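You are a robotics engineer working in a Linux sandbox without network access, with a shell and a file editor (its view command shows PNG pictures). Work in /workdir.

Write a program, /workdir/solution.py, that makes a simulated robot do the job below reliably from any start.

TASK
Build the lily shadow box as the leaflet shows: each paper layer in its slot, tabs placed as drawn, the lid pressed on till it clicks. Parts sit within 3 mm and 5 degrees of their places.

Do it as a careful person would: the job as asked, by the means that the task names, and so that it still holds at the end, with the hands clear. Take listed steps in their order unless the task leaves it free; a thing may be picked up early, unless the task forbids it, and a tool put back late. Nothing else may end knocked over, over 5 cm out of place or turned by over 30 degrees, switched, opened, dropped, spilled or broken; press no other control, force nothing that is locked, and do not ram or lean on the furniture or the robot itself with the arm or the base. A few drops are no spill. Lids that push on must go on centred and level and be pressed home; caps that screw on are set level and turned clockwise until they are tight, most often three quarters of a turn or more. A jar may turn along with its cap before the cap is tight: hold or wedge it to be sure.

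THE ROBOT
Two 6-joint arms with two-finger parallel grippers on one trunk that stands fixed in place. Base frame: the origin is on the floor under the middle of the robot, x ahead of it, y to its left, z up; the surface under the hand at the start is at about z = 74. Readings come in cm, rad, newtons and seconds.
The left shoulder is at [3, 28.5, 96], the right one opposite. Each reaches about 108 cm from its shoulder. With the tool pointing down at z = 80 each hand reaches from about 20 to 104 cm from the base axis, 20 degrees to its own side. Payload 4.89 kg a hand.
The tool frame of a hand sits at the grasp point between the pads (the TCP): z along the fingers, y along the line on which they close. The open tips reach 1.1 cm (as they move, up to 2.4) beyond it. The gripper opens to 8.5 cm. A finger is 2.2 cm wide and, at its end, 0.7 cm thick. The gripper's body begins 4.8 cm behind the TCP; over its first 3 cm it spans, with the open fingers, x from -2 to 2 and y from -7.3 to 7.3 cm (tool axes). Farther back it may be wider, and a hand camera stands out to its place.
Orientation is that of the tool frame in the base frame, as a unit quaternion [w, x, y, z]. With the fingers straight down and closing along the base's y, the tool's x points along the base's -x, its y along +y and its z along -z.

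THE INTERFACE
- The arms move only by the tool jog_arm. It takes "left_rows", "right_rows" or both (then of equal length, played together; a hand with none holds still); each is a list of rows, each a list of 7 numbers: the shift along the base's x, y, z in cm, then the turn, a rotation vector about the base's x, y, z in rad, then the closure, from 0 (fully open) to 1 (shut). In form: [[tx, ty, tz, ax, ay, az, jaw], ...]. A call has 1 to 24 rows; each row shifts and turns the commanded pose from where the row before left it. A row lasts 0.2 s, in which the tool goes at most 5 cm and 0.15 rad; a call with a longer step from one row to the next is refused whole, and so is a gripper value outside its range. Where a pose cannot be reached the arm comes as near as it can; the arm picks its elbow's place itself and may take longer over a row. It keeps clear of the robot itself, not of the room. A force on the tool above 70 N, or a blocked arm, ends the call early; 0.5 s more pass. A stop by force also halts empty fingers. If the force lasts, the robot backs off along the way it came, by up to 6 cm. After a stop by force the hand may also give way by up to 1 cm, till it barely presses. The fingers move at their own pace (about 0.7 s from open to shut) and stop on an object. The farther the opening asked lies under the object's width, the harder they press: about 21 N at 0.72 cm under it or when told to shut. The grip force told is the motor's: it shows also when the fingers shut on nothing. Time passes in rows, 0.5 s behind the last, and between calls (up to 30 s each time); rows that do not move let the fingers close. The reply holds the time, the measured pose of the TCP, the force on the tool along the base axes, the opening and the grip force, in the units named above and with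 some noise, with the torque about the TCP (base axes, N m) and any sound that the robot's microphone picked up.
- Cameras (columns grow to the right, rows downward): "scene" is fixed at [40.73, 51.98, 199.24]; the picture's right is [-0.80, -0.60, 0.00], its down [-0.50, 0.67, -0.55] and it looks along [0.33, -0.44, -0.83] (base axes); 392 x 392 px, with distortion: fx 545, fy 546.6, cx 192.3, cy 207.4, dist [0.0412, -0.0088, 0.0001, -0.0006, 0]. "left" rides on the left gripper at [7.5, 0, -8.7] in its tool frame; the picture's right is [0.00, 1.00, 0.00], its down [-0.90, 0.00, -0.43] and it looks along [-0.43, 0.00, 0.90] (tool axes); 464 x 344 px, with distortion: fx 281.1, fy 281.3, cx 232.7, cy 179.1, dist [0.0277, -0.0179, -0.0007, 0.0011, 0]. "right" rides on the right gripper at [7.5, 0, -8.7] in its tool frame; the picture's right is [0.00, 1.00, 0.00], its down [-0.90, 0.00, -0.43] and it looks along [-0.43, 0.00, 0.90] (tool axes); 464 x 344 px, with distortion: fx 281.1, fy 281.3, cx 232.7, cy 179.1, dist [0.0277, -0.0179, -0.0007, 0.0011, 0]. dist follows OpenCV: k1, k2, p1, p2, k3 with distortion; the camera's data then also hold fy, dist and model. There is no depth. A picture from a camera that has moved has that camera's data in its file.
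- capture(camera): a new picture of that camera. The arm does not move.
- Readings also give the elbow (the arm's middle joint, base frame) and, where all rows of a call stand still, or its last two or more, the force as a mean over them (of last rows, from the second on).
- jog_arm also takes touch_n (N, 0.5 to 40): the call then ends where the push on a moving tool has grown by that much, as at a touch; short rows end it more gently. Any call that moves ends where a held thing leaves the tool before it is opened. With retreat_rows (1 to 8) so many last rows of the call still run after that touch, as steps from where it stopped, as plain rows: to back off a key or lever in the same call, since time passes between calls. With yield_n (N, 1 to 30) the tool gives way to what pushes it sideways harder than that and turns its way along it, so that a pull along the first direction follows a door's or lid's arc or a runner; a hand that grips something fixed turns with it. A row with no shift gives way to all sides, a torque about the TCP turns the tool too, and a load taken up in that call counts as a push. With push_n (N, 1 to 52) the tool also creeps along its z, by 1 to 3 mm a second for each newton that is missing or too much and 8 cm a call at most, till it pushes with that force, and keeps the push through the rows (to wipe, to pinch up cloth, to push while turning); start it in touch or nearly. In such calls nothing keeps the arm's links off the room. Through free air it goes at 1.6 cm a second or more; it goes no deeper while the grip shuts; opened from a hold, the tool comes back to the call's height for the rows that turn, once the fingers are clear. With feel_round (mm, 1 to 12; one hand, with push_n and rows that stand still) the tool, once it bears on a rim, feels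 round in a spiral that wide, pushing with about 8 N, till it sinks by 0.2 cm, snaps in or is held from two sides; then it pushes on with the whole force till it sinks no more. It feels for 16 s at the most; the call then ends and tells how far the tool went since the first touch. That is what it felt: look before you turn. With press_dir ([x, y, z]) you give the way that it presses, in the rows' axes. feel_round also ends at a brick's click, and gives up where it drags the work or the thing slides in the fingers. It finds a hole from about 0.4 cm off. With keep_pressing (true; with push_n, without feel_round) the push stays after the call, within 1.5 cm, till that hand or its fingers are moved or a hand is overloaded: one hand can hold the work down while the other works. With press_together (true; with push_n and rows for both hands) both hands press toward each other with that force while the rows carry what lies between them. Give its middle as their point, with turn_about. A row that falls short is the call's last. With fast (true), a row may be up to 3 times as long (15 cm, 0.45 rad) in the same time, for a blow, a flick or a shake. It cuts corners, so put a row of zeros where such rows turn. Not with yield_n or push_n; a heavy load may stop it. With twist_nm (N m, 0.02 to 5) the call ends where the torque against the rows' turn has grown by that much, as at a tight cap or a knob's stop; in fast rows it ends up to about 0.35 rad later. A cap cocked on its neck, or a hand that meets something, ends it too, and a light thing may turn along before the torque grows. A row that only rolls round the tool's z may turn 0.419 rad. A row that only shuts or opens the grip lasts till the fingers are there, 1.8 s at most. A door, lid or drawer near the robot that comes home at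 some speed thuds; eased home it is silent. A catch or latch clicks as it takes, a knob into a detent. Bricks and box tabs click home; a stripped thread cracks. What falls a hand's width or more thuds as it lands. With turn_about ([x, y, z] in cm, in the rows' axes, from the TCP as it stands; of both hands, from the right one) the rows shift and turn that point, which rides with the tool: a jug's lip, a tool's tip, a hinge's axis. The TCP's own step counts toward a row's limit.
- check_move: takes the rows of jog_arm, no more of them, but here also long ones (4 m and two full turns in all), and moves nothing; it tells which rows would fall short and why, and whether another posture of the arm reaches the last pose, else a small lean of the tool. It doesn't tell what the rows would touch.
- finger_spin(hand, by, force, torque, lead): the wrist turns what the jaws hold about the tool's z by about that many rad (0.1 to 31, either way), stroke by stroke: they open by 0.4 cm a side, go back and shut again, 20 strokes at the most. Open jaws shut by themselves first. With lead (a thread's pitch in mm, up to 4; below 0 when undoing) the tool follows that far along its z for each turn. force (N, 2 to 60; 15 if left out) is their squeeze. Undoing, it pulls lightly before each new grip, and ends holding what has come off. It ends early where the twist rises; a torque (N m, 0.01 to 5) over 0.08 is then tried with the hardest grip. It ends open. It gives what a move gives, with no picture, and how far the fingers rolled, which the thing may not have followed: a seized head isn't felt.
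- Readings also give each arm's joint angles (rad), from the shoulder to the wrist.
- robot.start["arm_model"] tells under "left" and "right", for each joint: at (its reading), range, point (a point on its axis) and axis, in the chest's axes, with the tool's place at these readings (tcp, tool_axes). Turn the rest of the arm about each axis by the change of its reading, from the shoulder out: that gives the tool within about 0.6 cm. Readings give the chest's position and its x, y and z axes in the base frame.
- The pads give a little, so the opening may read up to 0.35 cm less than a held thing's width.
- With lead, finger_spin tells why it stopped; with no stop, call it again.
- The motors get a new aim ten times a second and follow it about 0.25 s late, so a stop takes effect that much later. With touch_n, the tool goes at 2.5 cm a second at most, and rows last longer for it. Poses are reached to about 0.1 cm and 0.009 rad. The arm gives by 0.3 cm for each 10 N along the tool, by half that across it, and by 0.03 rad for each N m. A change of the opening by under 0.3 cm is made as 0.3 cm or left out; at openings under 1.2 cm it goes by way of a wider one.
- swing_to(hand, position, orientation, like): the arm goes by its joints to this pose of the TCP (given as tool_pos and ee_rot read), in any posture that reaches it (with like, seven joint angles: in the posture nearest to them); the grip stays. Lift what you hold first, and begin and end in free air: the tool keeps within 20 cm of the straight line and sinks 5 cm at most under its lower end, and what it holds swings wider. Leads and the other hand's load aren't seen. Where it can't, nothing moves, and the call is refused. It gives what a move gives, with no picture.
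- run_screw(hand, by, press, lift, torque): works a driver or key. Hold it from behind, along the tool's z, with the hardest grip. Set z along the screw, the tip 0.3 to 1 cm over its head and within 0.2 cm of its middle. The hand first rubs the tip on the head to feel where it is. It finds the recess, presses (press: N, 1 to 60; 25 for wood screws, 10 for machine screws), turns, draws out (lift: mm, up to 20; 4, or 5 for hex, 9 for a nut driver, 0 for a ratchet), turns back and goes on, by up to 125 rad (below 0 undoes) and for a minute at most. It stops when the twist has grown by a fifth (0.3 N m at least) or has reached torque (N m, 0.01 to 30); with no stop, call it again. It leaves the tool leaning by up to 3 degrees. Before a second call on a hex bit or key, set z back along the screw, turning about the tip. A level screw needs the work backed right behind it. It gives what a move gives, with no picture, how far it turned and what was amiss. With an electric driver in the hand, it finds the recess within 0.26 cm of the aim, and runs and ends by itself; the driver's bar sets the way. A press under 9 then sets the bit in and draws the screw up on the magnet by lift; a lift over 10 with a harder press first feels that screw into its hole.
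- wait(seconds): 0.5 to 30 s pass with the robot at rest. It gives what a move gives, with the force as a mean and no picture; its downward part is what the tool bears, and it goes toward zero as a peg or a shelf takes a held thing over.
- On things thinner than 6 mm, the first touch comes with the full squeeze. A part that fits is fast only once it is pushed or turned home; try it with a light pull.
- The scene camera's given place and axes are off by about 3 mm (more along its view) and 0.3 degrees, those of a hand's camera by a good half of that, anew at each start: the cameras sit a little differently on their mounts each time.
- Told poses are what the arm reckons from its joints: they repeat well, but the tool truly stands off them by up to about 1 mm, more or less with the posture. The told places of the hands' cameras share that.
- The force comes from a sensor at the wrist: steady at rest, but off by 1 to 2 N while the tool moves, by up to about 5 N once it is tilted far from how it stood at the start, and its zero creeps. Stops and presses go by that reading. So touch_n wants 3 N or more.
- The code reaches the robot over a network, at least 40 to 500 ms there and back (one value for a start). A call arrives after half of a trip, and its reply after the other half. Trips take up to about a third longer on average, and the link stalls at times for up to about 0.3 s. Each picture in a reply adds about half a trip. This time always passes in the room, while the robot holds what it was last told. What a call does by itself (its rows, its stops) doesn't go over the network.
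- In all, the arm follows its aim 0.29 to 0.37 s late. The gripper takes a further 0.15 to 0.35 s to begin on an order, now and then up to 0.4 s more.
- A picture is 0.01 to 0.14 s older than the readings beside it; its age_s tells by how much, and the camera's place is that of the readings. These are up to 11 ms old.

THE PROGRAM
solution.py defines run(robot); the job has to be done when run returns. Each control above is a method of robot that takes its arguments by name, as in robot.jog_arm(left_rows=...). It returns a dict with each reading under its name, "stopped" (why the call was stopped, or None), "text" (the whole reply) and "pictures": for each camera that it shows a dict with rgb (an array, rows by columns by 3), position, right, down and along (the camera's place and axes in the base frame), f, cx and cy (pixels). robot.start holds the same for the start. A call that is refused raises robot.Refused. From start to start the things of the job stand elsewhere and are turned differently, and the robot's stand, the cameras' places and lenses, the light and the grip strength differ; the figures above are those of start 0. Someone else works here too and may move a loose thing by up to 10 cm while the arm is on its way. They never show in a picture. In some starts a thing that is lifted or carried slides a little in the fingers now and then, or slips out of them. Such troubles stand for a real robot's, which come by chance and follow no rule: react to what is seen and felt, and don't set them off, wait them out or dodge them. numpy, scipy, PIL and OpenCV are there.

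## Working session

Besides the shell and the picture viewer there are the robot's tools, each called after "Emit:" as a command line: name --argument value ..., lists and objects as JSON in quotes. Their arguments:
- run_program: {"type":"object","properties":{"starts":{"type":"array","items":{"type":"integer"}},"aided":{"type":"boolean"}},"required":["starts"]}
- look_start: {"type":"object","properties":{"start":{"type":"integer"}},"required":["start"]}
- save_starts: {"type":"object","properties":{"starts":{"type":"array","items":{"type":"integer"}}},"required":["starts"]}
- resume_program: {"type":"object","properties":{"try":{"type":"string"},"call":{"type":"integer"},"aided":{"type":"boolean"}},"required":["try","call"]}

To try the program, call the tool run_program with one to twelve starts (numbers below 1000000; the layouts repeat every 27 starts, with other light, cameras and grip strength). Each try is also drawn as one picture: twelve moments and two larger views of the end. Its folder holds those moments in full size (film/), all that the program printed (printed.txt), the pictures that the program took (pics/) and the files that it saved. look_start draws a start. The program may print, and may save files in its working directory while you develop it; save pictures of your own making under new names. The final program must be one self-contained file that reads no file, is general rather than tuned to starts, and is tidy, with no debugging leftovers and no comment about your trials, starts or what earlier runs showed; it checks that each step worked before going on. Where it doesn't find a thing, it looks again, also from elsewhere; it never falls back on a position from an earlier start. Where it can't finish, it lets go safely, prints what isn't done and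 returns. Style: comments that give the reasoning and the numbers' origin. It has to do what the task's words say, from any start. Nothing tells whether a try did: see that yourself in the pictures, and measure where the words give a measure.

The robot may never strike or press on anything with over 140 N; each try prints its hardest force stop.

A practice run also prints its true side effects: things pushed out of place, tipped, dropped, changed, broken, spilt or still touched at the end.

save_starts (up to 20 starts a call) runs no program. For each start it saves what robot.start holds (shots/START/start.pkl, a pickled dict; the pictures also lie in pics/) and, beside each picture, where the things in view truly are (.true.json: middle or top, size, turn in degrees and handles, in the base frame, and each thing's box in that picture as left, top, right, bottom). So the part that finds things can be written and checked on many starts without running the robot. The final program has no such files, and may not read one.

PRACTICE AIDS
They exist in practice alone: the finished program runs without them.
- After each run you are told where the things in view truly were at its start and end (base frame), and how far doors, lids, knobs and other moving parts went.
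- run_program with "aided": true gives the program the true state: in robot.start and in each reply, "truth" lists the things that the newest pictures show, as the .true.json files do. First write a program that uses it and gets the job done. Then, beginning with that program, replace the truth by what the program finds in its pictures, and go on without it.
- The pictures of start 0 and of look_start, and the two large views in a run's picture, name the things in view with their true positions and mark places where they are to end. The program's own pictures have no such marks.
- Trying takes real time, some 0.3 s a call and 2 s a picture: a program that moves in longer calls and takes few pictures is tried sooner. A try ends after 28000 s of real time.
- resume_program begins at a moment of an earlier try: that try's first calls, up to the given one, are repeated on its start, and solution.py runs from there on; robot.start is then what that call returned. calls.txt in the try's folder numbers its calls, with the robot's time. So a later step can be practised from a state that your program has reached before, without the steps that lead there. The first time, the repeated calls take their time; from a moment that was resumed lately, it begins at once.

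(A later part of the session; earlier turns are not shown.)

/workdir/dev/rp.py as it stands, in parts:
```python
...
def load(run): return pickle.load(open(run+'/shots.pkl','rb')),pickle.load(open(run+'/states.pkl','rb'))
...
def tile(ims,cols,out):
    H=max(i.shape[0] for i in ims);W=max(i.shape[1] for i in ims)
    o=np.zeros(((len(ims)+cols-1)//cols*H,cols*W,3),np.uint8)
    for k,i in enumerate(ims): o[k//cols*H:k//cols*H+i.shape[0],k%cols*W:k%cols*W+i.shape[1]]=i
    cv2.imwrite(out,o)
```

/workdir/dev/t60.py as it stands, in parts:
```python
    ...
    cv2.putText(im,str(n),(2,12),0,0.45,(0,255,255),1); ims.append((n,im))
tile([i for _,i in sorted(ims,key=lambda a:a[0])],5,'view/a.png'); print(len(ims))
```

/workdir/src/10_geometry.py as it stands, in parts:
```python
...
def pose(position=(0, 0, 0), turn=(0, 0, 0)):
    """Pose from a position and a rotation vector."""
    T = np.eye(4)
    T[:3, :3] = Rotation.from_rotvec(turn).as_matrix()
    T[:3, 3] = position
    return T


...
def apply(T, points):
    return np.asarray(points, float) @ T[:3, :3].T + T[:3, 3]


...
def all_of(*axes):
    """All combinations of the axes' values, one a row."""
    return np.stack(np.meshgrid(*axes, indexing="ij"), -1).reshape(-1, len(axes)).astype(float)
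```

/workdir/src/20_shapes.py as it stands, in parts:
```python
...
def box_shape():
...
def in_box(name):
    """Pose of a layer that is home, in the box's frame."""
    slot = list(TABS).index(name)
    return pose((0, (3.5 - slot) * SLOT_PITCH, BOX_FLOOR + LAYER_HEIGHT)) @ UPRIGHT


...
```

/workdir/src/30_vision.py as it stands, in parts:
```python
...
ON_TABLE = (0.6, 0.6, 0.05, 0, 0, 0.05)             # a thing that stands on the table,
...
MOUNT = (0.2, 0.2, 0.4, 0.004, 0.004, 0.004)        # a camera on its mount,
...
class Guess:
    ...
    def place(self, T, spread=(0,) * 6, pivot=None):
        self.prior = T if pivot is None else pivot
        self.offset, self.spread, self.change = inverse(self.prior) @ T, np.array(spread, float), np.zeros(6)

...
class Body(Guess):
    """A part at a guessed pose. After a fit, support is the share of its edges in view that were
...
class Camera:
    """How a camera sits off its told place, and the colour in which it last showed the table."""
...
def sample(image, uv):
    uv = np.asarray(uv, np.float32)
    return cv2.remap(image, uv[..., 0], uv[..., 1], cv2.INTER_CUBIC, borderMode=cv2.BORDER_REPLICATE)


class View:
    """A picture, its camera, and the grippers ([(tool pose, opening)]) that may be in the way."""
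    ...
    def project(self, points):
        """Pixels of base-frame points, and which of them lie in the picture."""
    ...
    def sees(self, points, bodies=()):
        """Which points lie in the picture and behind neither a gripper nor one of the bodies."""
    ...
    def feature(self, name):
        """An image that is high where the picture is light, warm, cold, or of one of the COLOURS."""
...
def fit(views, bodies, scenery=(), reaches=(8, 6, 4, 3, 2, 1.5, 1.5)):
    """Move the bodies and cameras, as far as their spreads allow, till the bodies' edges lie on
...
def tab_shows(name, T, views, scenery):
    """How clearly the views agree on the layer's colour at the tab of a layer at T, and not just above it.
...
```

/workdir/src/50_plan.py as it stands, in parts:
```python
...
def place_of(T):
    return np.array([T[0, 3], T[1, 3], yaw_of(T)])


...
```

```bash
cd /workdir; cat src/45_grips.py | head -150; for r in 152 153 155; do echo == $r; cat runs/034_start$r/printed.txt | cut -c1-400 | head -30; wc -l runs/034_start$r/calls.txt; done; cat dev/check.py
```

```text
# ----------------------------------------------------------------------------------------------
# Ways to hold things. A grip is the tool's pose in the frame of the thing, the thickness between
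# the pads, its drawback as a cost, and whether the part can be built in with it.
# ----------------------------------------------------------------------------------------------
Grip = namedtuple("Grip", "T thickness drawback working", defaults=[False])
Pick = namedtuple("Pick", "cost hand grip")
PAD_HALF = 1.1
PLAY = 1.8              # the fingers come to a grip this much wider than its thickness
STEEPEST = 1.35         # a tool that leans more brings the wrist down to the table
AWKWARD = 9             # a pick that costs more needs a steep lean or several hand-overs
RIM_RISE = BOX_HEIGHT - BOX_FLOOR       # a layer this far above home has its foot level with the rim


def edge_grips(point, along, inward, depth, thickness, drawback, tilts=(0,), working=False):
    """Grips over an edge. The tool comes in along `inward`, leaning to both sides along the edge by
    the tilts, till a corner of its pads is `depth` past the point. The camera is on either side."""
    grips = []
    for tilt, sign in itertools.product(sorted({*tilts, *np.negative(tilts)}), (1, -1)):
        z = inward * np.cos(tilt) + along * np.sin(tilt)
        tip = point + (depth - PAD_HALF * abs(np.sin(tilt))) * inward
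        T = frame(tip - tip_reach(thickness) * z, sign * along, z)
        grips.append(Grip(T, thickness, drawback + 3 * abs(tilt), working))
    return grips


def tab_grips(name, depth=1.3, drawback=0, tilts=(0,)):
    """By the tab's faces, the tips 0.5 cm over the frame, 0.3 cm aside to clear the tab that went in
    before. First comes the one with the camera on the tab's side, which sees down the layer's edge."""
    along = np.sign(TABS[name]) * X
    grips = edge_grips((TABS[name] - 0.3) * X, along, -Y, depth, LAYER_THICK, drawback, tilts, working=True)
    return [grip._replace(drawback=grip.drawback + (grip.T[:3, 0] @ along < 0)) for grip in grips]


def layer_grips(name):
    """By the tab; else by the faces round the rim or, as it lies flat, across a bar of the frame or
    the tab, with the tips past the layer or on the table."""
    grips, bars = tab_grips(name, tilts=(0, 0.25)) + tab_grips(name, 0.8, 2), []
    middle, half = (LAYER_HEIGHT + TAB_HEIGHT) / 2 * Y, (LAYER_HALF, (LAYER_HEIGHT - TAB_HEIGHT) / 2)
    for a, b, n in sides(half, 0):
        for spot in np.linspace(a, b, 9)[1:-1] - middle:
            for depth, drawback in ((1.6, 2), (1.1, 4)):
                grips += edge_grips(spot, unit(b - a), -n, depth, LAYER_THICK, drawback, (0, 0.3, 0.6, 0.9))
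            bars.append((spot - n * BAR / 2, unit(b - a)))
    body = skin(LAYERS[name].solids[:1], 0.2)
    for face, (depth, drawback, tilts) in itertools.product((Z, -Z), ((0.9, 2.5, (0, 0.3, 0.6)), (0.37, 3, (0, 0.25)))):
        top = face * LAYER_THICK / 2
        for spot, along in bars:
            grips += edge_grips(spot + top, along, -face, depth, BAR, drawback, tilts)
        # On the tab, each lean comes as near to the frame as leaves the fingers 2.5 mm of room.
        rows = [edge_grips(top + (TABS[name], y, 0), Y, -face, depth, 2 * TAB_HALF, drawback, (0, 0.25, 0.5))
                for y in np.arange(-2, 1, 0.2)]
        grips += [next(g for g in alike if distance(reaching(g), g.T, body) > 0.25) for alike in zip(*rows)]
    return grips


def lid_grips():
    """By the handle from above; else by the handle in other ways, by a wall, or across the body."""
    top, (length, width) = HANDLE_TOP * Z, HANDLE_HALF
    grips = edge_grips(top, X, -Z, 1.9, 2 * width, 0, working=True)
    grips += edge_grips(top, X, -Z, 1.9, 2 * width, 2, (0.4, 0.8))
    for side in (Y, -Y):
        grips += edge_grips(top - 0.7 * Z + width * side, Z, -side, 1.6, 2 * length, 3, (0, 0.4))
    for a, b, n in sides(LID_HALF, 0):
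        for spot in np.linspace(a, b, 7)[2:-2]:
            grips += edge_grips(spot - n * LID_WALL / 2, unit(b - a), Z, 1.7, LID_WALL, 2, (0, 0.45, 0.9))
            grips += edge_grips(spot + LID_HEIGHT / 2 * Z, unit(b - a), -n, 1.7, LID_HEIGHT, 3, (0, 0.45))
    return grips


def box_grips():
    """On a long wall, across its band. Off the middle the box hangs askew, and a leaning tool, which
    adds reach, is nearer to other things."""
    thick = BAND_HALF[1] - BOX_INNER[1]
    return [grip._replace(drawback=abs(x) + 3 * grip.drawback) for x in (0, 3, -3) for sign in (1, -1)
            for grip in edge_grips(np.array([x, sign * (BOX_INNER[1] + thick / 2), np.mean(BAND_Z)]),
                                   X, -Z, 2.0, thick, 0, (0, 0.3, 0.6))]


def rack_grips():
    """On the ends of the rails, from the side so that the hand clears the layers."""
    thick = 2 * RAIL_HALF[1]
    return [grip._replace(drawback=abs(place - 1.5)) for place in range(4) for x in (6, -6)
            for grip in edge_grips(np.array([x, in_rack(place)[1, 3], RAIL_TOP]), X, -Z, 1.15, thick, 0, [0.9])
            if grip.T[0, 2] * x < 0 < grip.T[2, 0]]


class Part(Body):
    """A layer or the lid, with its poses in the finished box and the grips that its shape leaves room for."""

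    def __init__(self, name, shape, T, homes, grips):
        super().__init__(shape, T, ON_TABLE)
        self.name, self.homes = name, homes
        self.grips = [grip for grip in grips if distance(reaching(grip), grip.T, shape.points) > 0]

    def __str__(self):
        return self.name + " layer" * (self.name in TABS)


def reaching(grip):
    """The space that a gripper sweeps as it comes to a grip and shuts, in its tool frame there."""
    solids = gripper_solids(grip.thickness + PLAY)
    solids[0, 0, 1], solids[1, 1, 1] = grip.thickness / 2 + 0.1, -grip.thickness / 2 - 0.1
    solids[:, 0, 2] -= 6
    return solids


def distances(solids, T, points):
    """How far the points are from cuboids given in the frame T: below 0 inside, 3 cm at the most."""
    low, high = np.moveaxis(np.asarray(solids, np.float32), 1, 0)
    points, out = apply(inverse(T), points).astype(np.float32), np.full(len(points), 3.0)
    near = ((points > low.min(axis=0) - 3) & (points < high.max(axis=0) + 3)).all(axis=1)
    beyond = [np.maximum(low[:, k, None] - points[near, k], points[near, k] - high[:, k, None]) for k in range(3)]
    out[near] = np.max(beyond, axis=0).min(axis=0, initial=3)
    return out


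def distance(solids, T, points):
    return distances(solids, T, points).min(initial=3)


def clearance(solids, T, points, floor=TABLE_Z):
    """Least distance from cuboids given in the frame T to the points and to the table's level."""
    lowest = (np.asarray(solids) * T[2, :3]).min(axis=1).sum(axis=1).min() + T[2, 3]
    return min(distance(solids, T, points), lowest - floor)


def arm_clearance(hand, solids, T, points, floor=TABLE_Z):
    """The same for a gripper with its wrist."""
    joints = posture(hand, T).joints
    wrist = min(np.linalg.norm(points - joints[:, None], axis=2).min(), joints[:, 2].min() - TABLE_Z)
    return min(clearance(solids, T, points, floor), wrist - WRIST_RADIUS)


@functools.cache
def gripper_skin(width):
    return skin(gripper_solids(width), 1.0)


def can_follow(first, second):
    """Whether a second hand can take its grip on a part while the first has one. Both must come
    from above, so they can't face each other."""
    return (first.T[:3, 2] @ second.T[:3, 2] > np.cos(2.1) and gap(first.T, second.T)[0] > 5
            and distance(reaching(second), second.T, apply(first.T, gripper_skin(first.thickness + PLAY))) > 1.5)


def detour(part, hand, grip, works):
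    """The cost of the hand-overs, none, one or more, that lead from a grip to one that works."""
    if works(hand, grip):
        return 0
    other = next(name for name in SIDE if name != hand)
== 152
Not done: the cream layer is nowhere to be seen. Not in place: cream layer, blue layer, teal layer, pink layer, red layer, yellow layer, green layer, black layer, lid.
160 runs/034_start152/calls.txt
== 153
Not done: the box or a rack is no longer to be seen. Not in place: lid.
418 runs/034_start153/calls.txt
== 155
Not done: the pink layer is nowhere to be seen. Not in place: pink layer, red layer, yellow layer, green layer, black layer, lid.
335 runs/034_start155/calls.txt
# check.py out run:x,y,yaw ... : last views of the open box with the leaflet's tab places drawn in
exec(open('/workdir/dev/rp.py').read())
from PIL import Image
ims=[]
for a in sys.argv[2:]:
    run,p,*pick=a.split(':'); x,y,yaw=map(float,p.split(',')); B=pose((x,y,74),np.radians(yaw)*Z)
    files=sorted(glob.glob('/workdir/runs/%s/pics/*_[lr]*.json'%run),key=lambda f:int(os.path.basename(f).split('_')[0]))
    files=[f for f in files if not f.endswith('true.json')]
    cams={'left':Camera(),'right':Camera()}; V=[]
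    for f in files[:10]+files[-75:]:
        d=json.load(open(f)); d['rgb']=np.array(Image.open(f[:-4]+'png').convert('RGB'))
        V.append((os.path.basename(f)[:-5],View(d,cams[f.split('_')[-1][:-5]],[]),d['rgb']))
    def score(v):
        s=[]
        for n in TABS:
            uv,ok=v.project(apply(B@in_box(n),[(TABS[n]+dx,-0.3,0) for dx in (-.5,0,.5)]))
            s.append(sample(v.feature(n),uv[None]).mean()*ok.all())
        return np.array(s)
    S=[score(v) for _,v,_ in V[10:]]
    best=max(range(len(S)),key=lambda k:(np.sort(S[k])[1]>0.5 and V[10+k][1].T[2,2]<-0.8,k))
    if pick: best=[n for n,_,_ in V[10:]].index(pick[0])
    name,v,rgb=V[10+best]
    box=Body(box_shape(),B); v.mount=Guess(np.eye(4),MOUNT); L=[Body(LAYERS[n],B@in_box(n)) for n in TABS]; fit([v],[box],L)
    # rectified onto the level of the tabs' tops: window at the bottom
    k=22; g=np.stack(np.meshgrid(np.arange(-8,8,1/k),np.arange(5,-5,-1/k)),-1); P=apply(B,np.concatenate([g,np.full(g.shape[:2]+(1,),14.6)],-1))
    im=np.ascontiguousarray(sample(rgb,v.project(P)[0])[...,::-1])
    for n in TABS:
        c=in_box(n)[1,3]; cv2.rectangle(im,(int((TABS[n]-1.2+8)*k),int((5-c-.2)*k)),(int((TABS[n]+1.2+8)*k),int((5-c+.2)*k)),(255,0,255),1)
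    cv2.putText(im,run[4:]+' '+name,(2,12),0,0.45,(0,0,255),1); ims.append(im); print(run,name,S[best].round(1),'%.2f'%box.support)
tile(ims,4,sys.argv[1])
```

View /workdir/runs/034_start152/film.png

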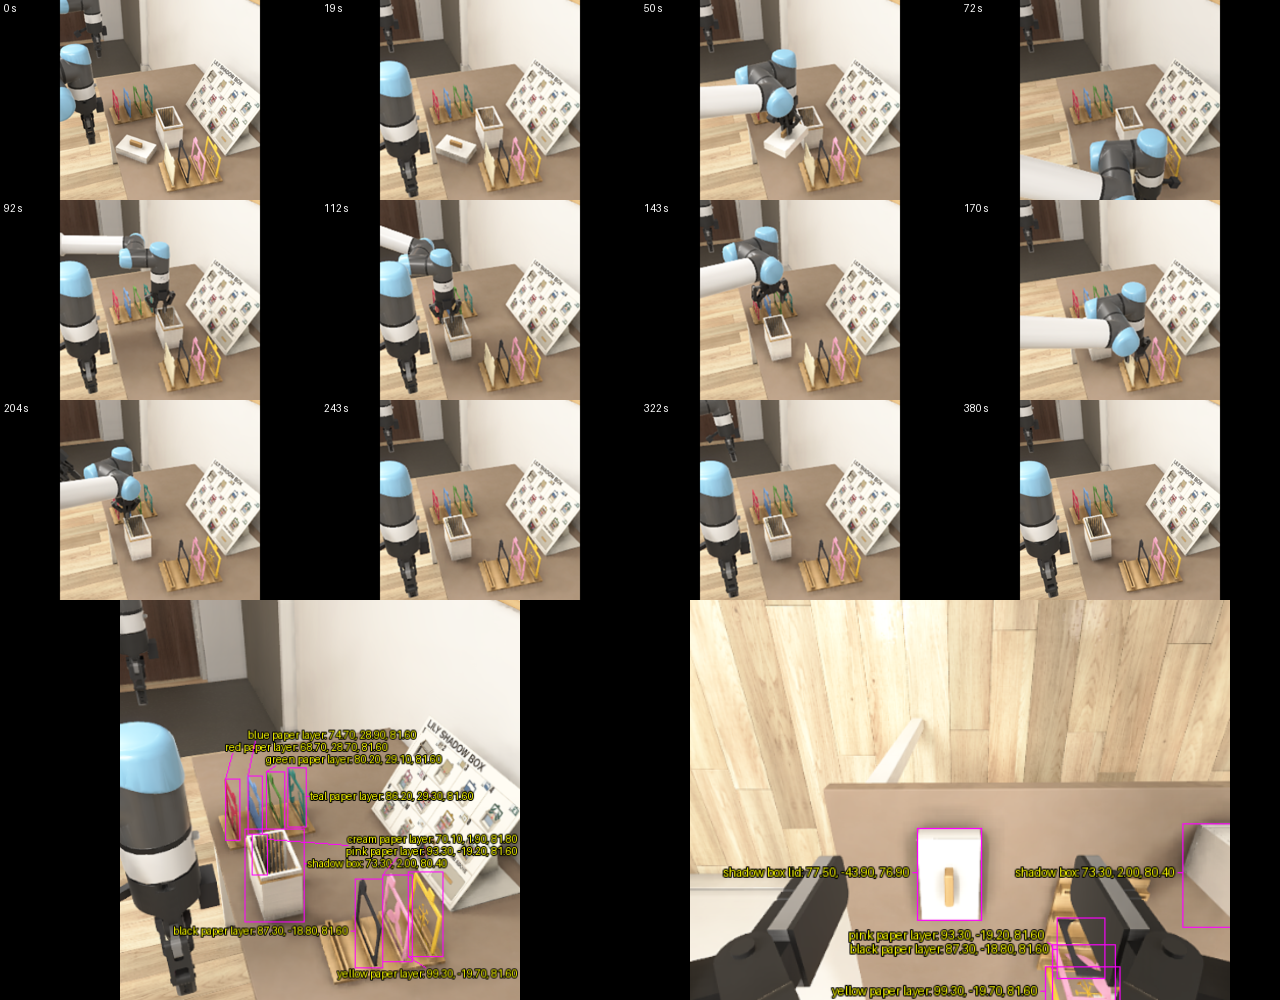

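```bash
cd /workdir; cut -c1-150 runs/034_start152/calls.txt | sed -n 75,125p; ls runs/034_start152/pics | grep png | tr '\n' ' '; cat dev/rp.py; grep -h "home?" runs/035_start152/log.txt
```

```text
75 174.8 s jog_arm
76 176.9 s jog_arm
77 182.7 s jog_arm
78 186.2 s jog_arm
79 189.9 s jog_arm
80 190.1 s capture
81 190.2 s capture
82 191.6 s jog_arm
83 193.3 s jog_arm
84 193.4 s capture
85 193.6 s capture
86 195.0 s jog_arm
87 197.9 s jog_arm
88 198.0 s capture
89 198.2 s capture
90 200.2 s jog_arm
91 204.5 s jog_arm
92 206.1 s wait
93 207.6 s jog_arm
94 208.8 s jog_arm
95 210.1 s jog_arm
96 211.3 s jog_arm
97 215.0 s jog_arm
98 216.8 s jog_arm
99 222.3 s jog_arm
100 224.0 s jog_arm
101 226.2 s jog_arm
102 226.2 s capture
103 228.7 s jog_arm
104 228.8 s capture
105 232.0 s jog_arm
106 233.7 s jog_arm
107 234.9 s jog_arm
108 237.0 s jog_arm
109 237.1 s capture
110 239.5 s jog_arm
111 239.6 s capture
112 242.8 s jog_arm
113 247.4 s jog_arm
114 247.5 s capture
115 251.5 s jog_arm
116 251.7 s capture
117 254.3 s jog_arm
118 254.4 s capture
119 257.8 s jog_arm
120 257.9 s capture
121 266.4 s jog_arm
122 266.6 s capture
123 268.8 s jog_arm
124 268.9 s capture
125 272.5 s jog_arm
000_left.png 000_right.png 000_scene.png 003_left.png 006_left.png 010_right.png 012_right.png 022_right.png 040_right.png 050_left.png 062_left.png 068_left.png 072_left.png 074_left.png 082_right.png 086_right.png 088_right.png 093_right.png 104_right.png 105_left.png 109_right.png 110_left.png 113_right.png 114_left.png 129_left.png 132_left.png 137_right.png 139_right.png 143_left.png 145_left.png 147_left.png 150_left.png 152_left.png 154_left.png 158_right.png 160_right.png 164_left.png 166_left.png 168_left.png 170_left.png 173_left.png 175_left.png 178_right.png 180_right.png 184_left.png 186_left.png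 188_left.png 190_left.png # offline replay helpers
import pickle,json,glob,sys,time,os
for f in sorted(glob.glob('/workdir/src/[1-9]*.py')): exec(open(f).read())
np.set_printoptions(precision=2, suppress=True, linewidth=200)
VERB=[False]
def log(*a):
    if VERB[0]: print(*a)
def qT(p,q):
    T=np.eye(4); T[:3,:3]=Rotation.from_quat([q[1],q[2],q[3],q[0]]).as_matrix(); T[:3,3]=p; return T
def grippers(r): return [(qT(r[h+'_tool_pos'],r[h+'_ee_rot']),r[h+'_grip_width']) for h in ('left','right')]
def trueT(t):
    c=np.array(t['centre']); T=pose(c,np.radians(t['yaw'])*Z)
    if 'layer' in t['name']: return T@pose((0,0,6.8))@UPRIGHT
    return T@pose((0,0,-t['size'][2]/2))
def load(run): return pickle.load(open(run+'/shots.pkl','rb')),pickle.load(open(run+'/states.pkl','rb'))
class FakeRobot:
    Refused=RuntimeError
    def __init__(s,start): s.start=start
_parts={}
def part_of(name,T):
    if name not in _parts:
        n=name.split()[0]
        _parts[name]=Part('lid',lid_shape(),T,SEATS,lid_grips()) if n=='lid' else Part(name,LAYERS[n],T,[in_box(n)],layer_grips(n))
    _parts[name].place(T,ON_TABLE); return _parts[name]
def restore(st,read,job=None):
    job=job or Job(FakeRobot(read))
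    job.box=Body(box_shape(),st['box'],ON_TABLE); job.lid=part_of('lid',st['lid']); job.table=st['table']; job.built=list(st['built']); job.closed=st['closed']
    job.layer=st['layer'] and part_of(*st['layer'])
    job.racks=[]
    for T,l,p in st['racks']:
        r=Rack(T); r.layers=dict(l); r.pulled=p.copy(); job.racks.append(r)
    for n,(M,tint,c) in st['cams'].items():
        a=job.arms[n]; a.camera.mount=Guess(M); a.camera.table_tint=tint; a.closure=c
    return job
def view(job,s): return View(s,job.arms[s['cam']].camera,grippers(s['read']))
def truth(s,name):
    key='shadow box lid' if name=='lid' else 'shadow box' if name=='box' else name.split()[0]+' paper layer'
    return next((t for t in s['truth'] or [] if t['name']==key),None)
Job.nm=lambda s,b:''; Job.err=lambda s,b:''; Job.off=lambda s,p,T:apply(T,p.shape.middle)
def draw(view,bodies,sc=2,reach=1.5,scenery=()):
    im=np.clip(view.image*np.array([160,140,120]),0,255).astype(np.uint8)[...,::-1]
    im=cv2.resize(im,None,fx=sc,fy=sc,interpolation=cv2.INTER_CUBIC)
    for b in bodies:
        P,n,o,w,l=find_edges(view,b,[x for x in [*bodies,*scenery] if x is not b],reach)
        if not len(P): continue
        uv=view.project(P)[0]
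        for p,oo,ww in zip(uv,o,w):
            cv2.circle(im,tuple(np.round(((p+.5)*sc-.5)*16).astype(int)),20,(0,255,0) if abs(oo)<.7 and ww>.3 else (0,0,255),-1,cv2.LINE_AA,4)
    return im
def tile(ims,cols,out):
    H=max(i.shape[0] for i in ims);W=max(i.shape[1] for i in ims)
    o=np.zeros(((len(ims)+cols-1)//cols*H,cols*W,3),np.uint8)
    for k,i in enumerate(ims): o[k//cols*H:k//cols*H+i.shape[0],k%cols*W:k%cols*W+i.shape[1]]=i
    cv2.imwrite(out,o)
121   home? cream 0.39 ERR [-0.01 -0.08 -0.02] tilt 0/0
214   home? blue 0.80 ERR [-0.02 -0.06 -0.03] tilt 0/0
249   home? teal 0.84 ERR [-0.05 -0.03 -0.02] tilt 0/0
297   home? pink 0.82 ERR [-0.04 -0.08 -0.03] tilt 0/0
329   home? red 0.88 ERR [-0.07 -0.08 -0.01] tilt 0/0
362   home? yellow 0.71 ERR [-0.02 -0.1  -0.02] tilt 0/0
457   home? green 0.75 ERR [-0.06 -0.09 -0.02] tilt 0/0
488   home? black 0.84 ERR [-0.06  0.   -0.02] tilt 0/0
525   home? lid 0.98 955 [-0.02  0.21  0.08]
```

```bash
cd /workdir; cat runs/034_start152/pics/129_left.json | head -c 900; echo; cat > dev/cl.py <<'E'
# offline views of clean runs
exec(open('/workdir/dev/rp.py').read())
from PIL import Image
def clean_views(run):
    files=sorted(glob.glob('/workdir/runs/%s/pics/*_[lr]*.json'%run),key=lambda f:int(os.path.basename(f).split('_')[0]))
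    files=[f for f in files if not f.endswith('true.json') and not os.path.basename(f).startswith('000')]
    cams={'left':Camera(),'right':Camera()}; V={}
    for f in files:
        d=json.load(open(f)); d['rgb']=np.array(Image.open(f[:-4]+'png').convert('RGB'))
        v=View(d,cams[f.split('_')[-1][:-5]],[]); v.rgb=d['rgb']; V[os.path.basename(f)[:-5]]=v
    return cams,V
def crop(v,P,half=40,sc=4,marks=()):
    c=v.project(np.array([P]))[0][0]
    M=np.array([[sc,0,(half-c[0])*sc],[0,sc,(half-c[1])*sc]],np.float32)
    im=cv2.warpAffine(np.ascontiguousarray(v.rgb[...,::-1]),M,(2*half*sc,2*half*sc),flags=cv2.INTER_CUBIC)
    for pts,col in marks:
        for p in v.project(pts)[0]: cv2.circle(im,tuple(np.round((p-c+half)*sc).astype(int)),1,col,-1)
    return im
E
cat > dev/t70.py <<'E'
exec(open('/workdir/dev/cl.py').read())
cams,V=clean_views('034_start152')
box=Body(box_shape(),pose((73.3,2.0,74),np.radians(90)*Z),ON_TABLE)
for c in cams.values(): c.mount.place(np.eye(4),MOUNT)
names=[n for n in V if int(n[:3])>=129]
fit([V[n] for n in names],[box]); print(box.support,place_of(box.T))
T=box.T@in_box('cream'); ims=[]
for n in names:
    v=V[n]; pts=[apply(T,all_of(4.2+np.array([-.7,0,.7]),h,[0])) for h in ((-1.1,-.5),(.8,1.3))]
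    vals=[sample(v.feature('cream'),v.project(p)[0][None]).mean() for p in pts]
    print(n,np.array(vals),[v.sees(p,[box]).all() for p in pts],sample(v.rgb,v.project(pts[0])[0][None]).mean(axis=(0,1)),sample(v.rgb,v.project(pts[1])[0][None]).mean(axis=(0,1)))
    if v.sees(pts[0],[box]).all(): ims.append(crop(v,apply(T,[(2,-1,0)])[0],marks=[(pts[0],(0,0,255)),(pts[1],(255,0,0))])); cv2.putText(ims[-1],n,(2,14),0,.5,(0,0,255),1)
tile(ims[:12],4,'view/a.png')
for k in (4,8,16,24): print(k,tab_shows('cream',T,[V[n] for n in names[:k]],[box]))
E
python dev/t70.py
```

```text
{"position": [57.97, 29.97, 120.01], "right": [0.0194, 0.9991, -0.0373], "down": [0.9123, -0.0024, 0.4096], "along": [0.4091, -0.042, -0.9115], "f": 281.1, "cx": 232.7, "cy": 179.1, "fy": 281.3, "dist": [0.0277, -0.0179, -0.0007, 0.0011, 0], "model": "radial", "age_s": 0.044}
0.9892239595747501 [73.33  1.88  1.57]
129_left [0.49 0.  ] [np.True_, np.True_] [209.83 202.17 176.67] [68.5  54.83 34.5 ]
132_left [0.65 0.34] [np.True_, np.True_] [195.83 186.5  154.33] [131.   121.5  104.17]
137_right [0.03 0.  ] [np.False_, np.False_] [116.83  98.33  73.83] [93.5 73.  48. ]
139_right [0.72 0.03] [np.True_, np.True_] [233.5  226.17 197.83] [85.83 73.17 52.33]
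143_left [0.78 0.15] [np.True_, np.True_] [215.   201.33 162.  ] [163.83 140.5  111.  ]
145_left [0.35 0.25] [np.True_, np.True_] [228.83 224.5  204.17] [143.67 136.83 116.5 ]
147_left [0.43 0.3 ] [np.True_, np.True_] [235. 231. 205.] [231.17 230.17 208.67]
150_left [0.46 0.09] [np.True_, np.True_] [218.17 212.83 187.83] [164.5 148.5 124. ]
152_left [0.24 0.25] [np.True_, np.True_] [219.17 215.17 200.17] [151.83 145.5  130.  ]
154_left [0.5  0.47] [np.True_, np.True_] [245.83 239.67 212.17] [198.67 188.17 161.33]
158_right [ 0.36 -0.01] [np.False_, np.False_] [205.83 199.67 179.67] [64.5  51.83 35.67]
160_right [0.94 0.49] [np.True_, np.True_] [255.   253.17 221.  ] [208.  196.  166.5]
164_left [0.8  0.11] [np.True_, np.True_] [208.67 195.   156.5 ] [149.83 127.83 100.33]
166_left [0.31 0.19] [np.True_, np.True_] [219.67 216.17 198.67] [135.   128.67 112.  ]
168_left [0.5  0.34] [np.True_, np.True_] [241.17 236.33 207.33] [239.83 238.17 214.5 ]
170_left [0.76 0.31] [np.True_, np.True_] [245.83 239.   208.33] [189.83 171.   143.  ]
173_left [ 0.5  -0.01] [np.True_, np.True_] [215.67 209.33 182.5 ] [102.5   80.83  51.5 ]
175_left [0.76 0.08] [np.True_, np.True_] [193.  181.  147.5] [87.5  75.33 61.67]
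178_right [-0.  0.] [np.False_, np.False_] [136.83 110.67  77.83] [139.5 113.5  79.5]
180_right [0.83 0.3 ] [np.True_, np.True_] [252.5  244.83 208.83] [156.17 144.5  127.5 ]
184_left [0.77 0.13] [np.True_, np.True_] [205.33 193.   154.5 ] [155.67 133.33 105.33]
186_left [0.26 0.17] [np.True_, np.True_] [219.33 216.17 201.5 ] [140.83 134.83 118.33]
188_left [0.47 0.33] [np.True_, np.True_] [237.33 232.33 204.67] [234.5  232.83 209.67]
190_left [0.57 0.07] [np.True_, np.True_] [230.67 222.83 190.83] [175.67 158.5  133.17]
4 0.32176656
8 0.19718319
16 0.18044285
24 0.20557958
```

View /workdir/view/a.png

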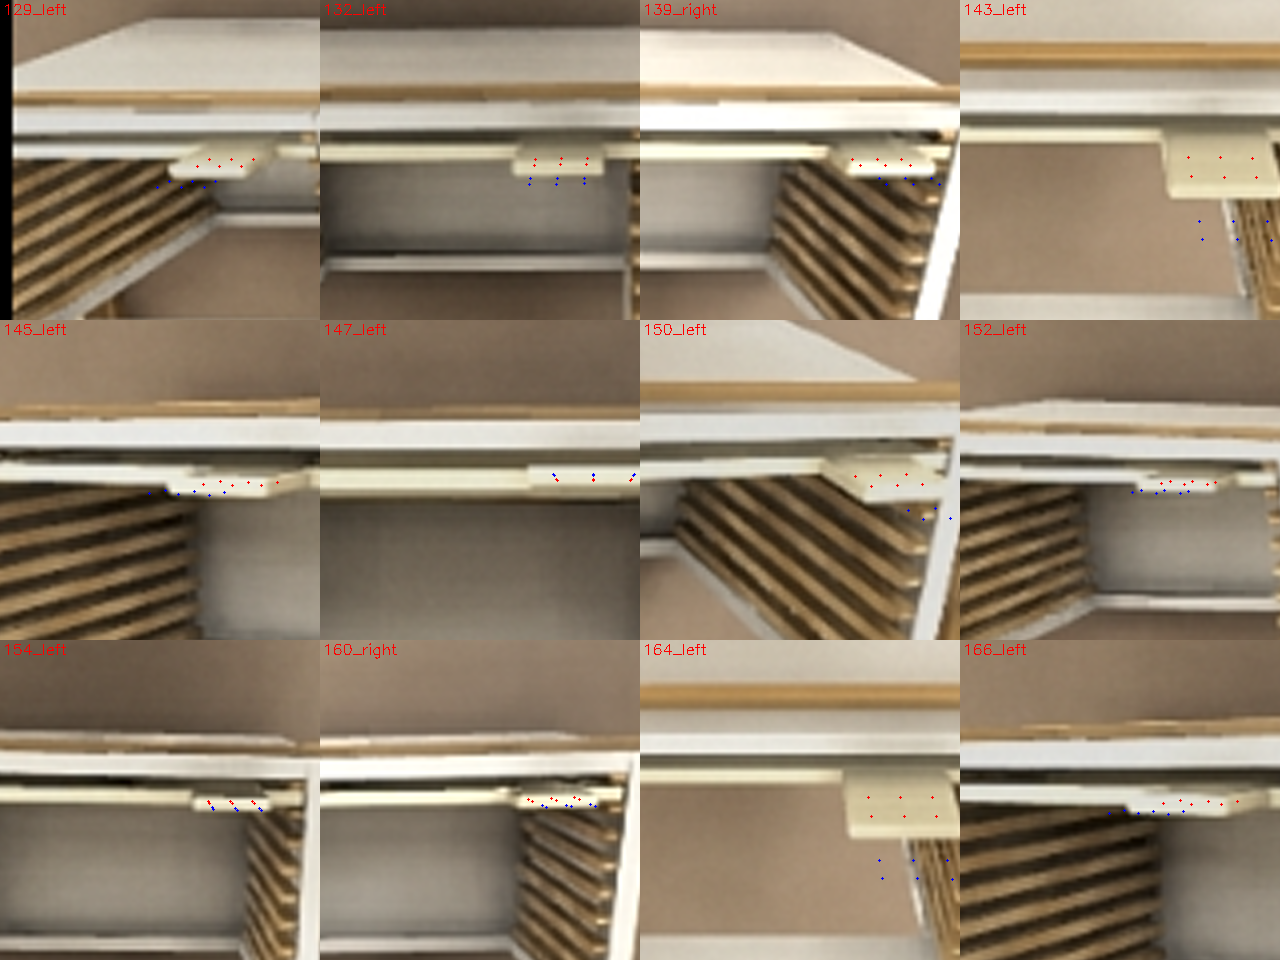

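View /workdir/runs/034_start153/film.png

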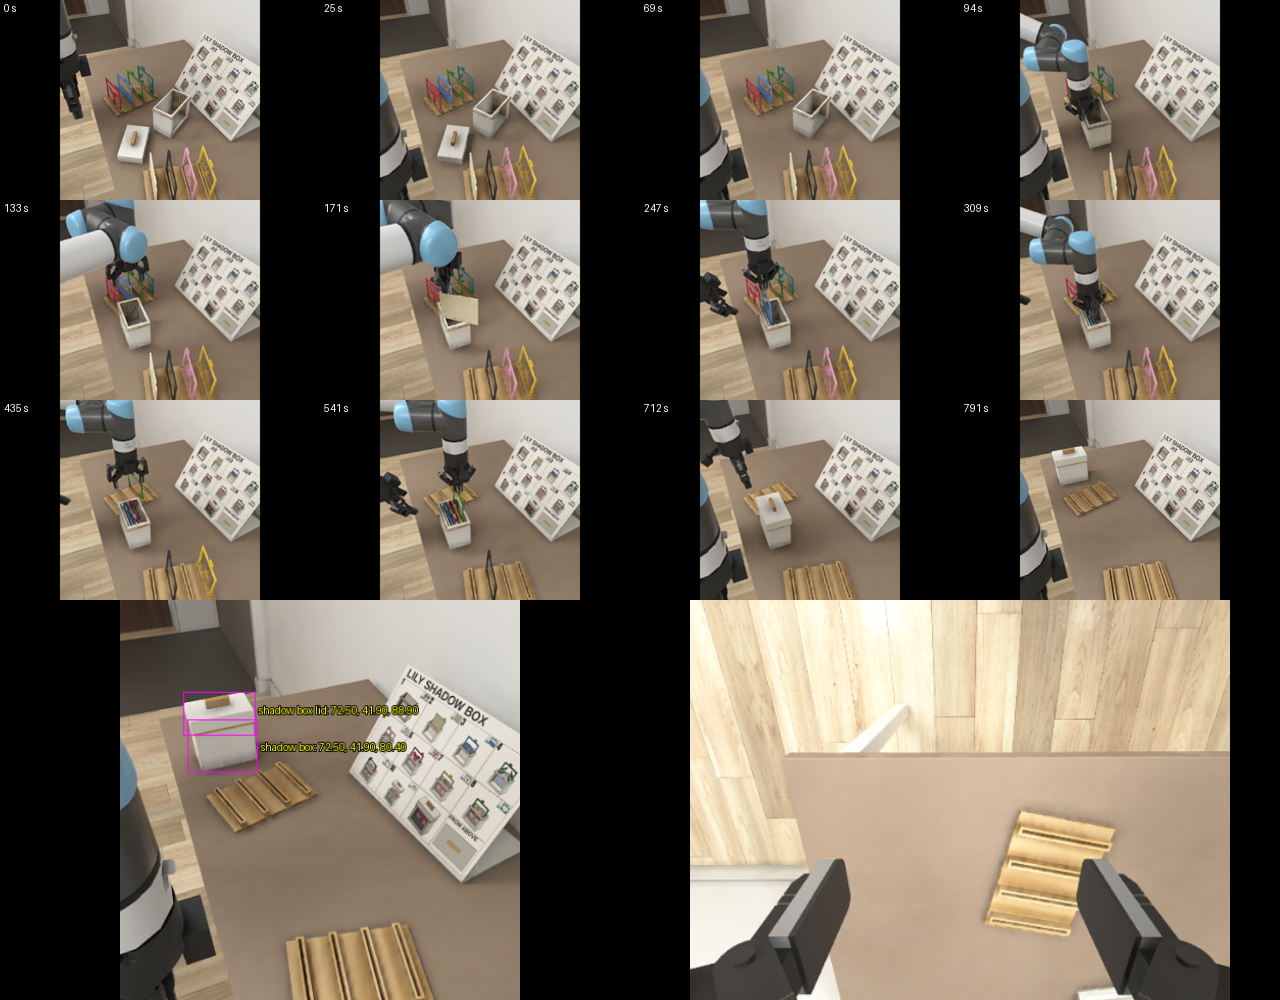

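```bash
cd /workdir; sed -n 345,418p runs/034_start153/calls.txt | tr '\n' ';'; echo; ls runs/034_start153/pics | grep png | tail -50| tr '\n' ' '; ls runs/034_start153/film; tail -30 runs/035_start153/log.txt | cut -c1-200
```

```text
345 658.2 s jog_arm;346 658.3 s capture;347 658.4 s capture;348 659.8 s jog_arm;349 659.9 s capture;350 660.0 s capture;351 661.4 s jog_arm;352 663.6 s jog_arm;353 666.3 s jog_arm;354 668.7 s jog_arm;355 669.8 s jog_arm;356 671.8 s jog_arm;357 674.0 s jog_arm;358 675.1 s jog_arm;359 675.2 s capture;360 675.3 s capture;361 677.3 s wait;362 678.6 s jog_arm;363 682.4 s jog_arm;364 683.7 s jog_arm;365 687.5 s jog_arm;366 689.6 s jog_arm;367 689.6 s capture;368 692.0 s jog_arm;369 692.1 s capture;370 695.3 s jog_arm;371 697.5 s jog_arm;372 697.5 s capture;373 700.0 s jog_arm;374 700.0 s capture;375 703.2 s jog_arm;376 712.4 s jog_arm;377 712.5 s capture;378 716.5 s jog_arm;379 716.6 s capture;380 719.0 s jog_arm;381 719.0 s capture;382 722.2 s jog_arm;383 722.3 s capture;384 731.6 s jog_arm;385 732.7 s jog_arm;386 738.1 s jog_arm;387 739.7 s jog_arm;388 739.7 s capture;389 743.2 s jog_arm;390 744.8 s jog_arm;391 745.9 s jog_arm;392 747.9 s jog_arm;393 749.4 s jog_arm;394 753.2 s jog_arm;395 753.2 s capture;396 753.4 s capture;397 753.7 s capture;398 756.5 s jog_arm;399 756.5 s capture;400 761.5 s jog_arm;401 764.0 s jog_arm;402 764.1 s capture;403 766.5 s jog_arm;404 766.6 s capture;405 769.8 s jog_arm;406 771.9 s wait;407 774.2 s jog_arm;408 775.7 s jog_arm;409 778.7 s jog_arm;410 780.0 s jog_arm;411 781.2 s jog_arm;412 782.4 s jog_arm;413 783.7 s jog_arm;414 784.9 s jog_arm;415 786.8 s jog_arm;416 788.1 s jog_arm;417 790.3 s jog_arm;418 791.4 s jog_arm;
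285_right.png 286_left.png 290_right.png 291_left.png 300_left.png 301_right.png 308_left.png 317_left.png 318_right.png 321_left.png 322_right.png 325_left.png 326_right.png 334_left.png 335_right.png 342_right.png 351_right.png 352_left.png 355_right.png 356_left.png 359_right.png 360_left.png 369_left.png 370_right.png 377_right.png 386_right.png 387_left.png 390_right.png 391_left.png 393_right.png 394_left.png 396_right.png 397_left.png 407_left.png 408_right.png 415_left.png 417_left.png 420_right.png 422_right.png 426_left.png 428_left.png 430_left.png 432_left.png 437_left.png 445_left.png 446_right.png 447_right.png 449_right.png 452_right.png 454_right.png 00_0s.png
01_25s.png
02_69s.png
03_94s.png
04_133s.png
05_171s.png
06_247s.png
07_309s.png
08_435s.png
09_541s.png
10_712s.png
11_791s.png
369      cand 1.41 sup 0.99 seen 4707 overlap 0.0 True ERR [-0.01 -0.13  0.09] tilt 0/0
369      cand 1.06 sup 0.40 seen 1766 overlap 0.0 False ERR [0.15 2.1  1.64] tilt 82/0
369      cand 1.05 sup 0.33 seen 1688 overlap 0.0 False ERR [-0.08  1.47  3.76] tilt 131/0
369      cand 1.04 sup 0.34 seen 1747 overlap 0.0 False ERR [-0.1   1.46  3.67] tilt 132/0
369      cand 1.03 sup 0.41 seen 1777 overlap 0.0 False ERR [0.15 2.09 1.63] tilt 82/0
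369      cand 1.01 sup 0.21 seen 848 overlap 0.0 False ERR [-0.17 -2.56  2.99] tilt 91/0
369      cand 1.00 sup 0.21 seen 822 overlap 0.0 False ERR [-0.27 -2.76  3.11] tilt 91/0
369      cand 0.65 sup 0.26 seen 870 overlap 0.0 False ERR [6.53 8.03 1.72] tilt 112/0
369      cand 0.65 sup 0.19 seen 590 overlap 0.0 True ERR [9.71 5.76 1.6 ] tilt 102/0
369      cand 0.62 sup 0.21 seen 792 overlap 0.0 True ERR [9.78 6.17 2.02] tilt 129/0
369      cand 0.59 sup 0.27 seen 888 overlap 0.0 True ERR [ 5.96 10.08  1.94] tilt 87/0
369      cand 1.40 sup 0.99 seen 4717 overlap 0.0 True ERR [-0.01 -0.13  0.09] tilt 0/0
369      cand 0.03 sup 0.48 seen 1398 overlap 0.0 True ERR [ 3.78 40.85 13.24] tilt 1/0
369      cand 0.03 sup 0.49 seen 1408 overlap 0.0 True ERR [ 3.79 40.89 13.22] tilt 2/0
369   fallen lid 2.41 sup 0.99 [ 68.49 -41.03  76.99] ERR [-0.01 -0.13  0.09] tilt 0/0
369   pick lid right thick 1.4 drawback 0.0 cost -0.8 [0.   0.   6.29] lean 0.00
374   confirm lid 1.00 453 [ 0.01  0.06 -0.01 -0.   -0.   -0.  ] ERR [-0.   -0.07  0.08] tilt 0/0
377   lift cost 0.0 [0.  0.  2.5 0.  0.  0. ]
379   lift [0.02 0.01 2.63] [ 0.   -0.01  0.  ] 1.41 stands False weight 1.4
384   sight lid 0 0.93 ['1.00'] [-0.05  0.   -0.12 -0.   -0.    0.  ] ERR [ 0.04 -0.1   0.08] tilt 0/0
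388   sight lid 0 1.00 ['1.00'] [-0.01  0.   -0.03 -0.    0.    0.  ] ERR [ 0.09 -0.05  0.1 ] tilt 0/0
391   sight lid 0 0.99 ['1.00'] [-0.01  0.    0.01 -0.    0.    0.  ] ERR [ 0.05 -0.04  0.08] tilt 0/0
394   sight lid 0 0.99 ['1.00'] [ 0.    0.   -0.01 -0.   -0.    0.  ] ERR [ 0.07 -0.05  0.05] tilt 0/0
397   lid touch 0.2424011835606592 [-0.6 -0.3  1. ]
398    [heard: snap]
398   lid pressed 0.10240118356065864 [-7.1 -2.4 24.4] True
404       TRUTH shadow box lid [72.2, 0.0, 90.1] -> [72.1, 0.1, 88.9] -90.0 0
405   find shadow box [72.2   0.    1.56] moved 0.09 sup 0.65 seen 269 err [ 0.1  -0.1  -0.43]
405   find shadow box [72.17  0.01  1.56] moved 0.11 sup 0.94 seen 269 err [ 0.07 -0.09 -0.41]
405   home? lid 0.98 949 [-0.01  0.07  0.07]
```

```bash
cd /workdir; cat > dev/t71.py <<'E'
exec(open('/workdir/dev/cl.py').read())
cams,V=clean_views('034_start153')
ims=[cv2.putText(np.ascontiguousarray(V[n].rgb[...,::-1]),n,(2,14),0,.5,(0,0,255),1) for n in V if 396<=int(n[:3])<=437]
tile(ims,4,'view/a.png')
E
python dev/t71.py
```

```text
(no output)
```

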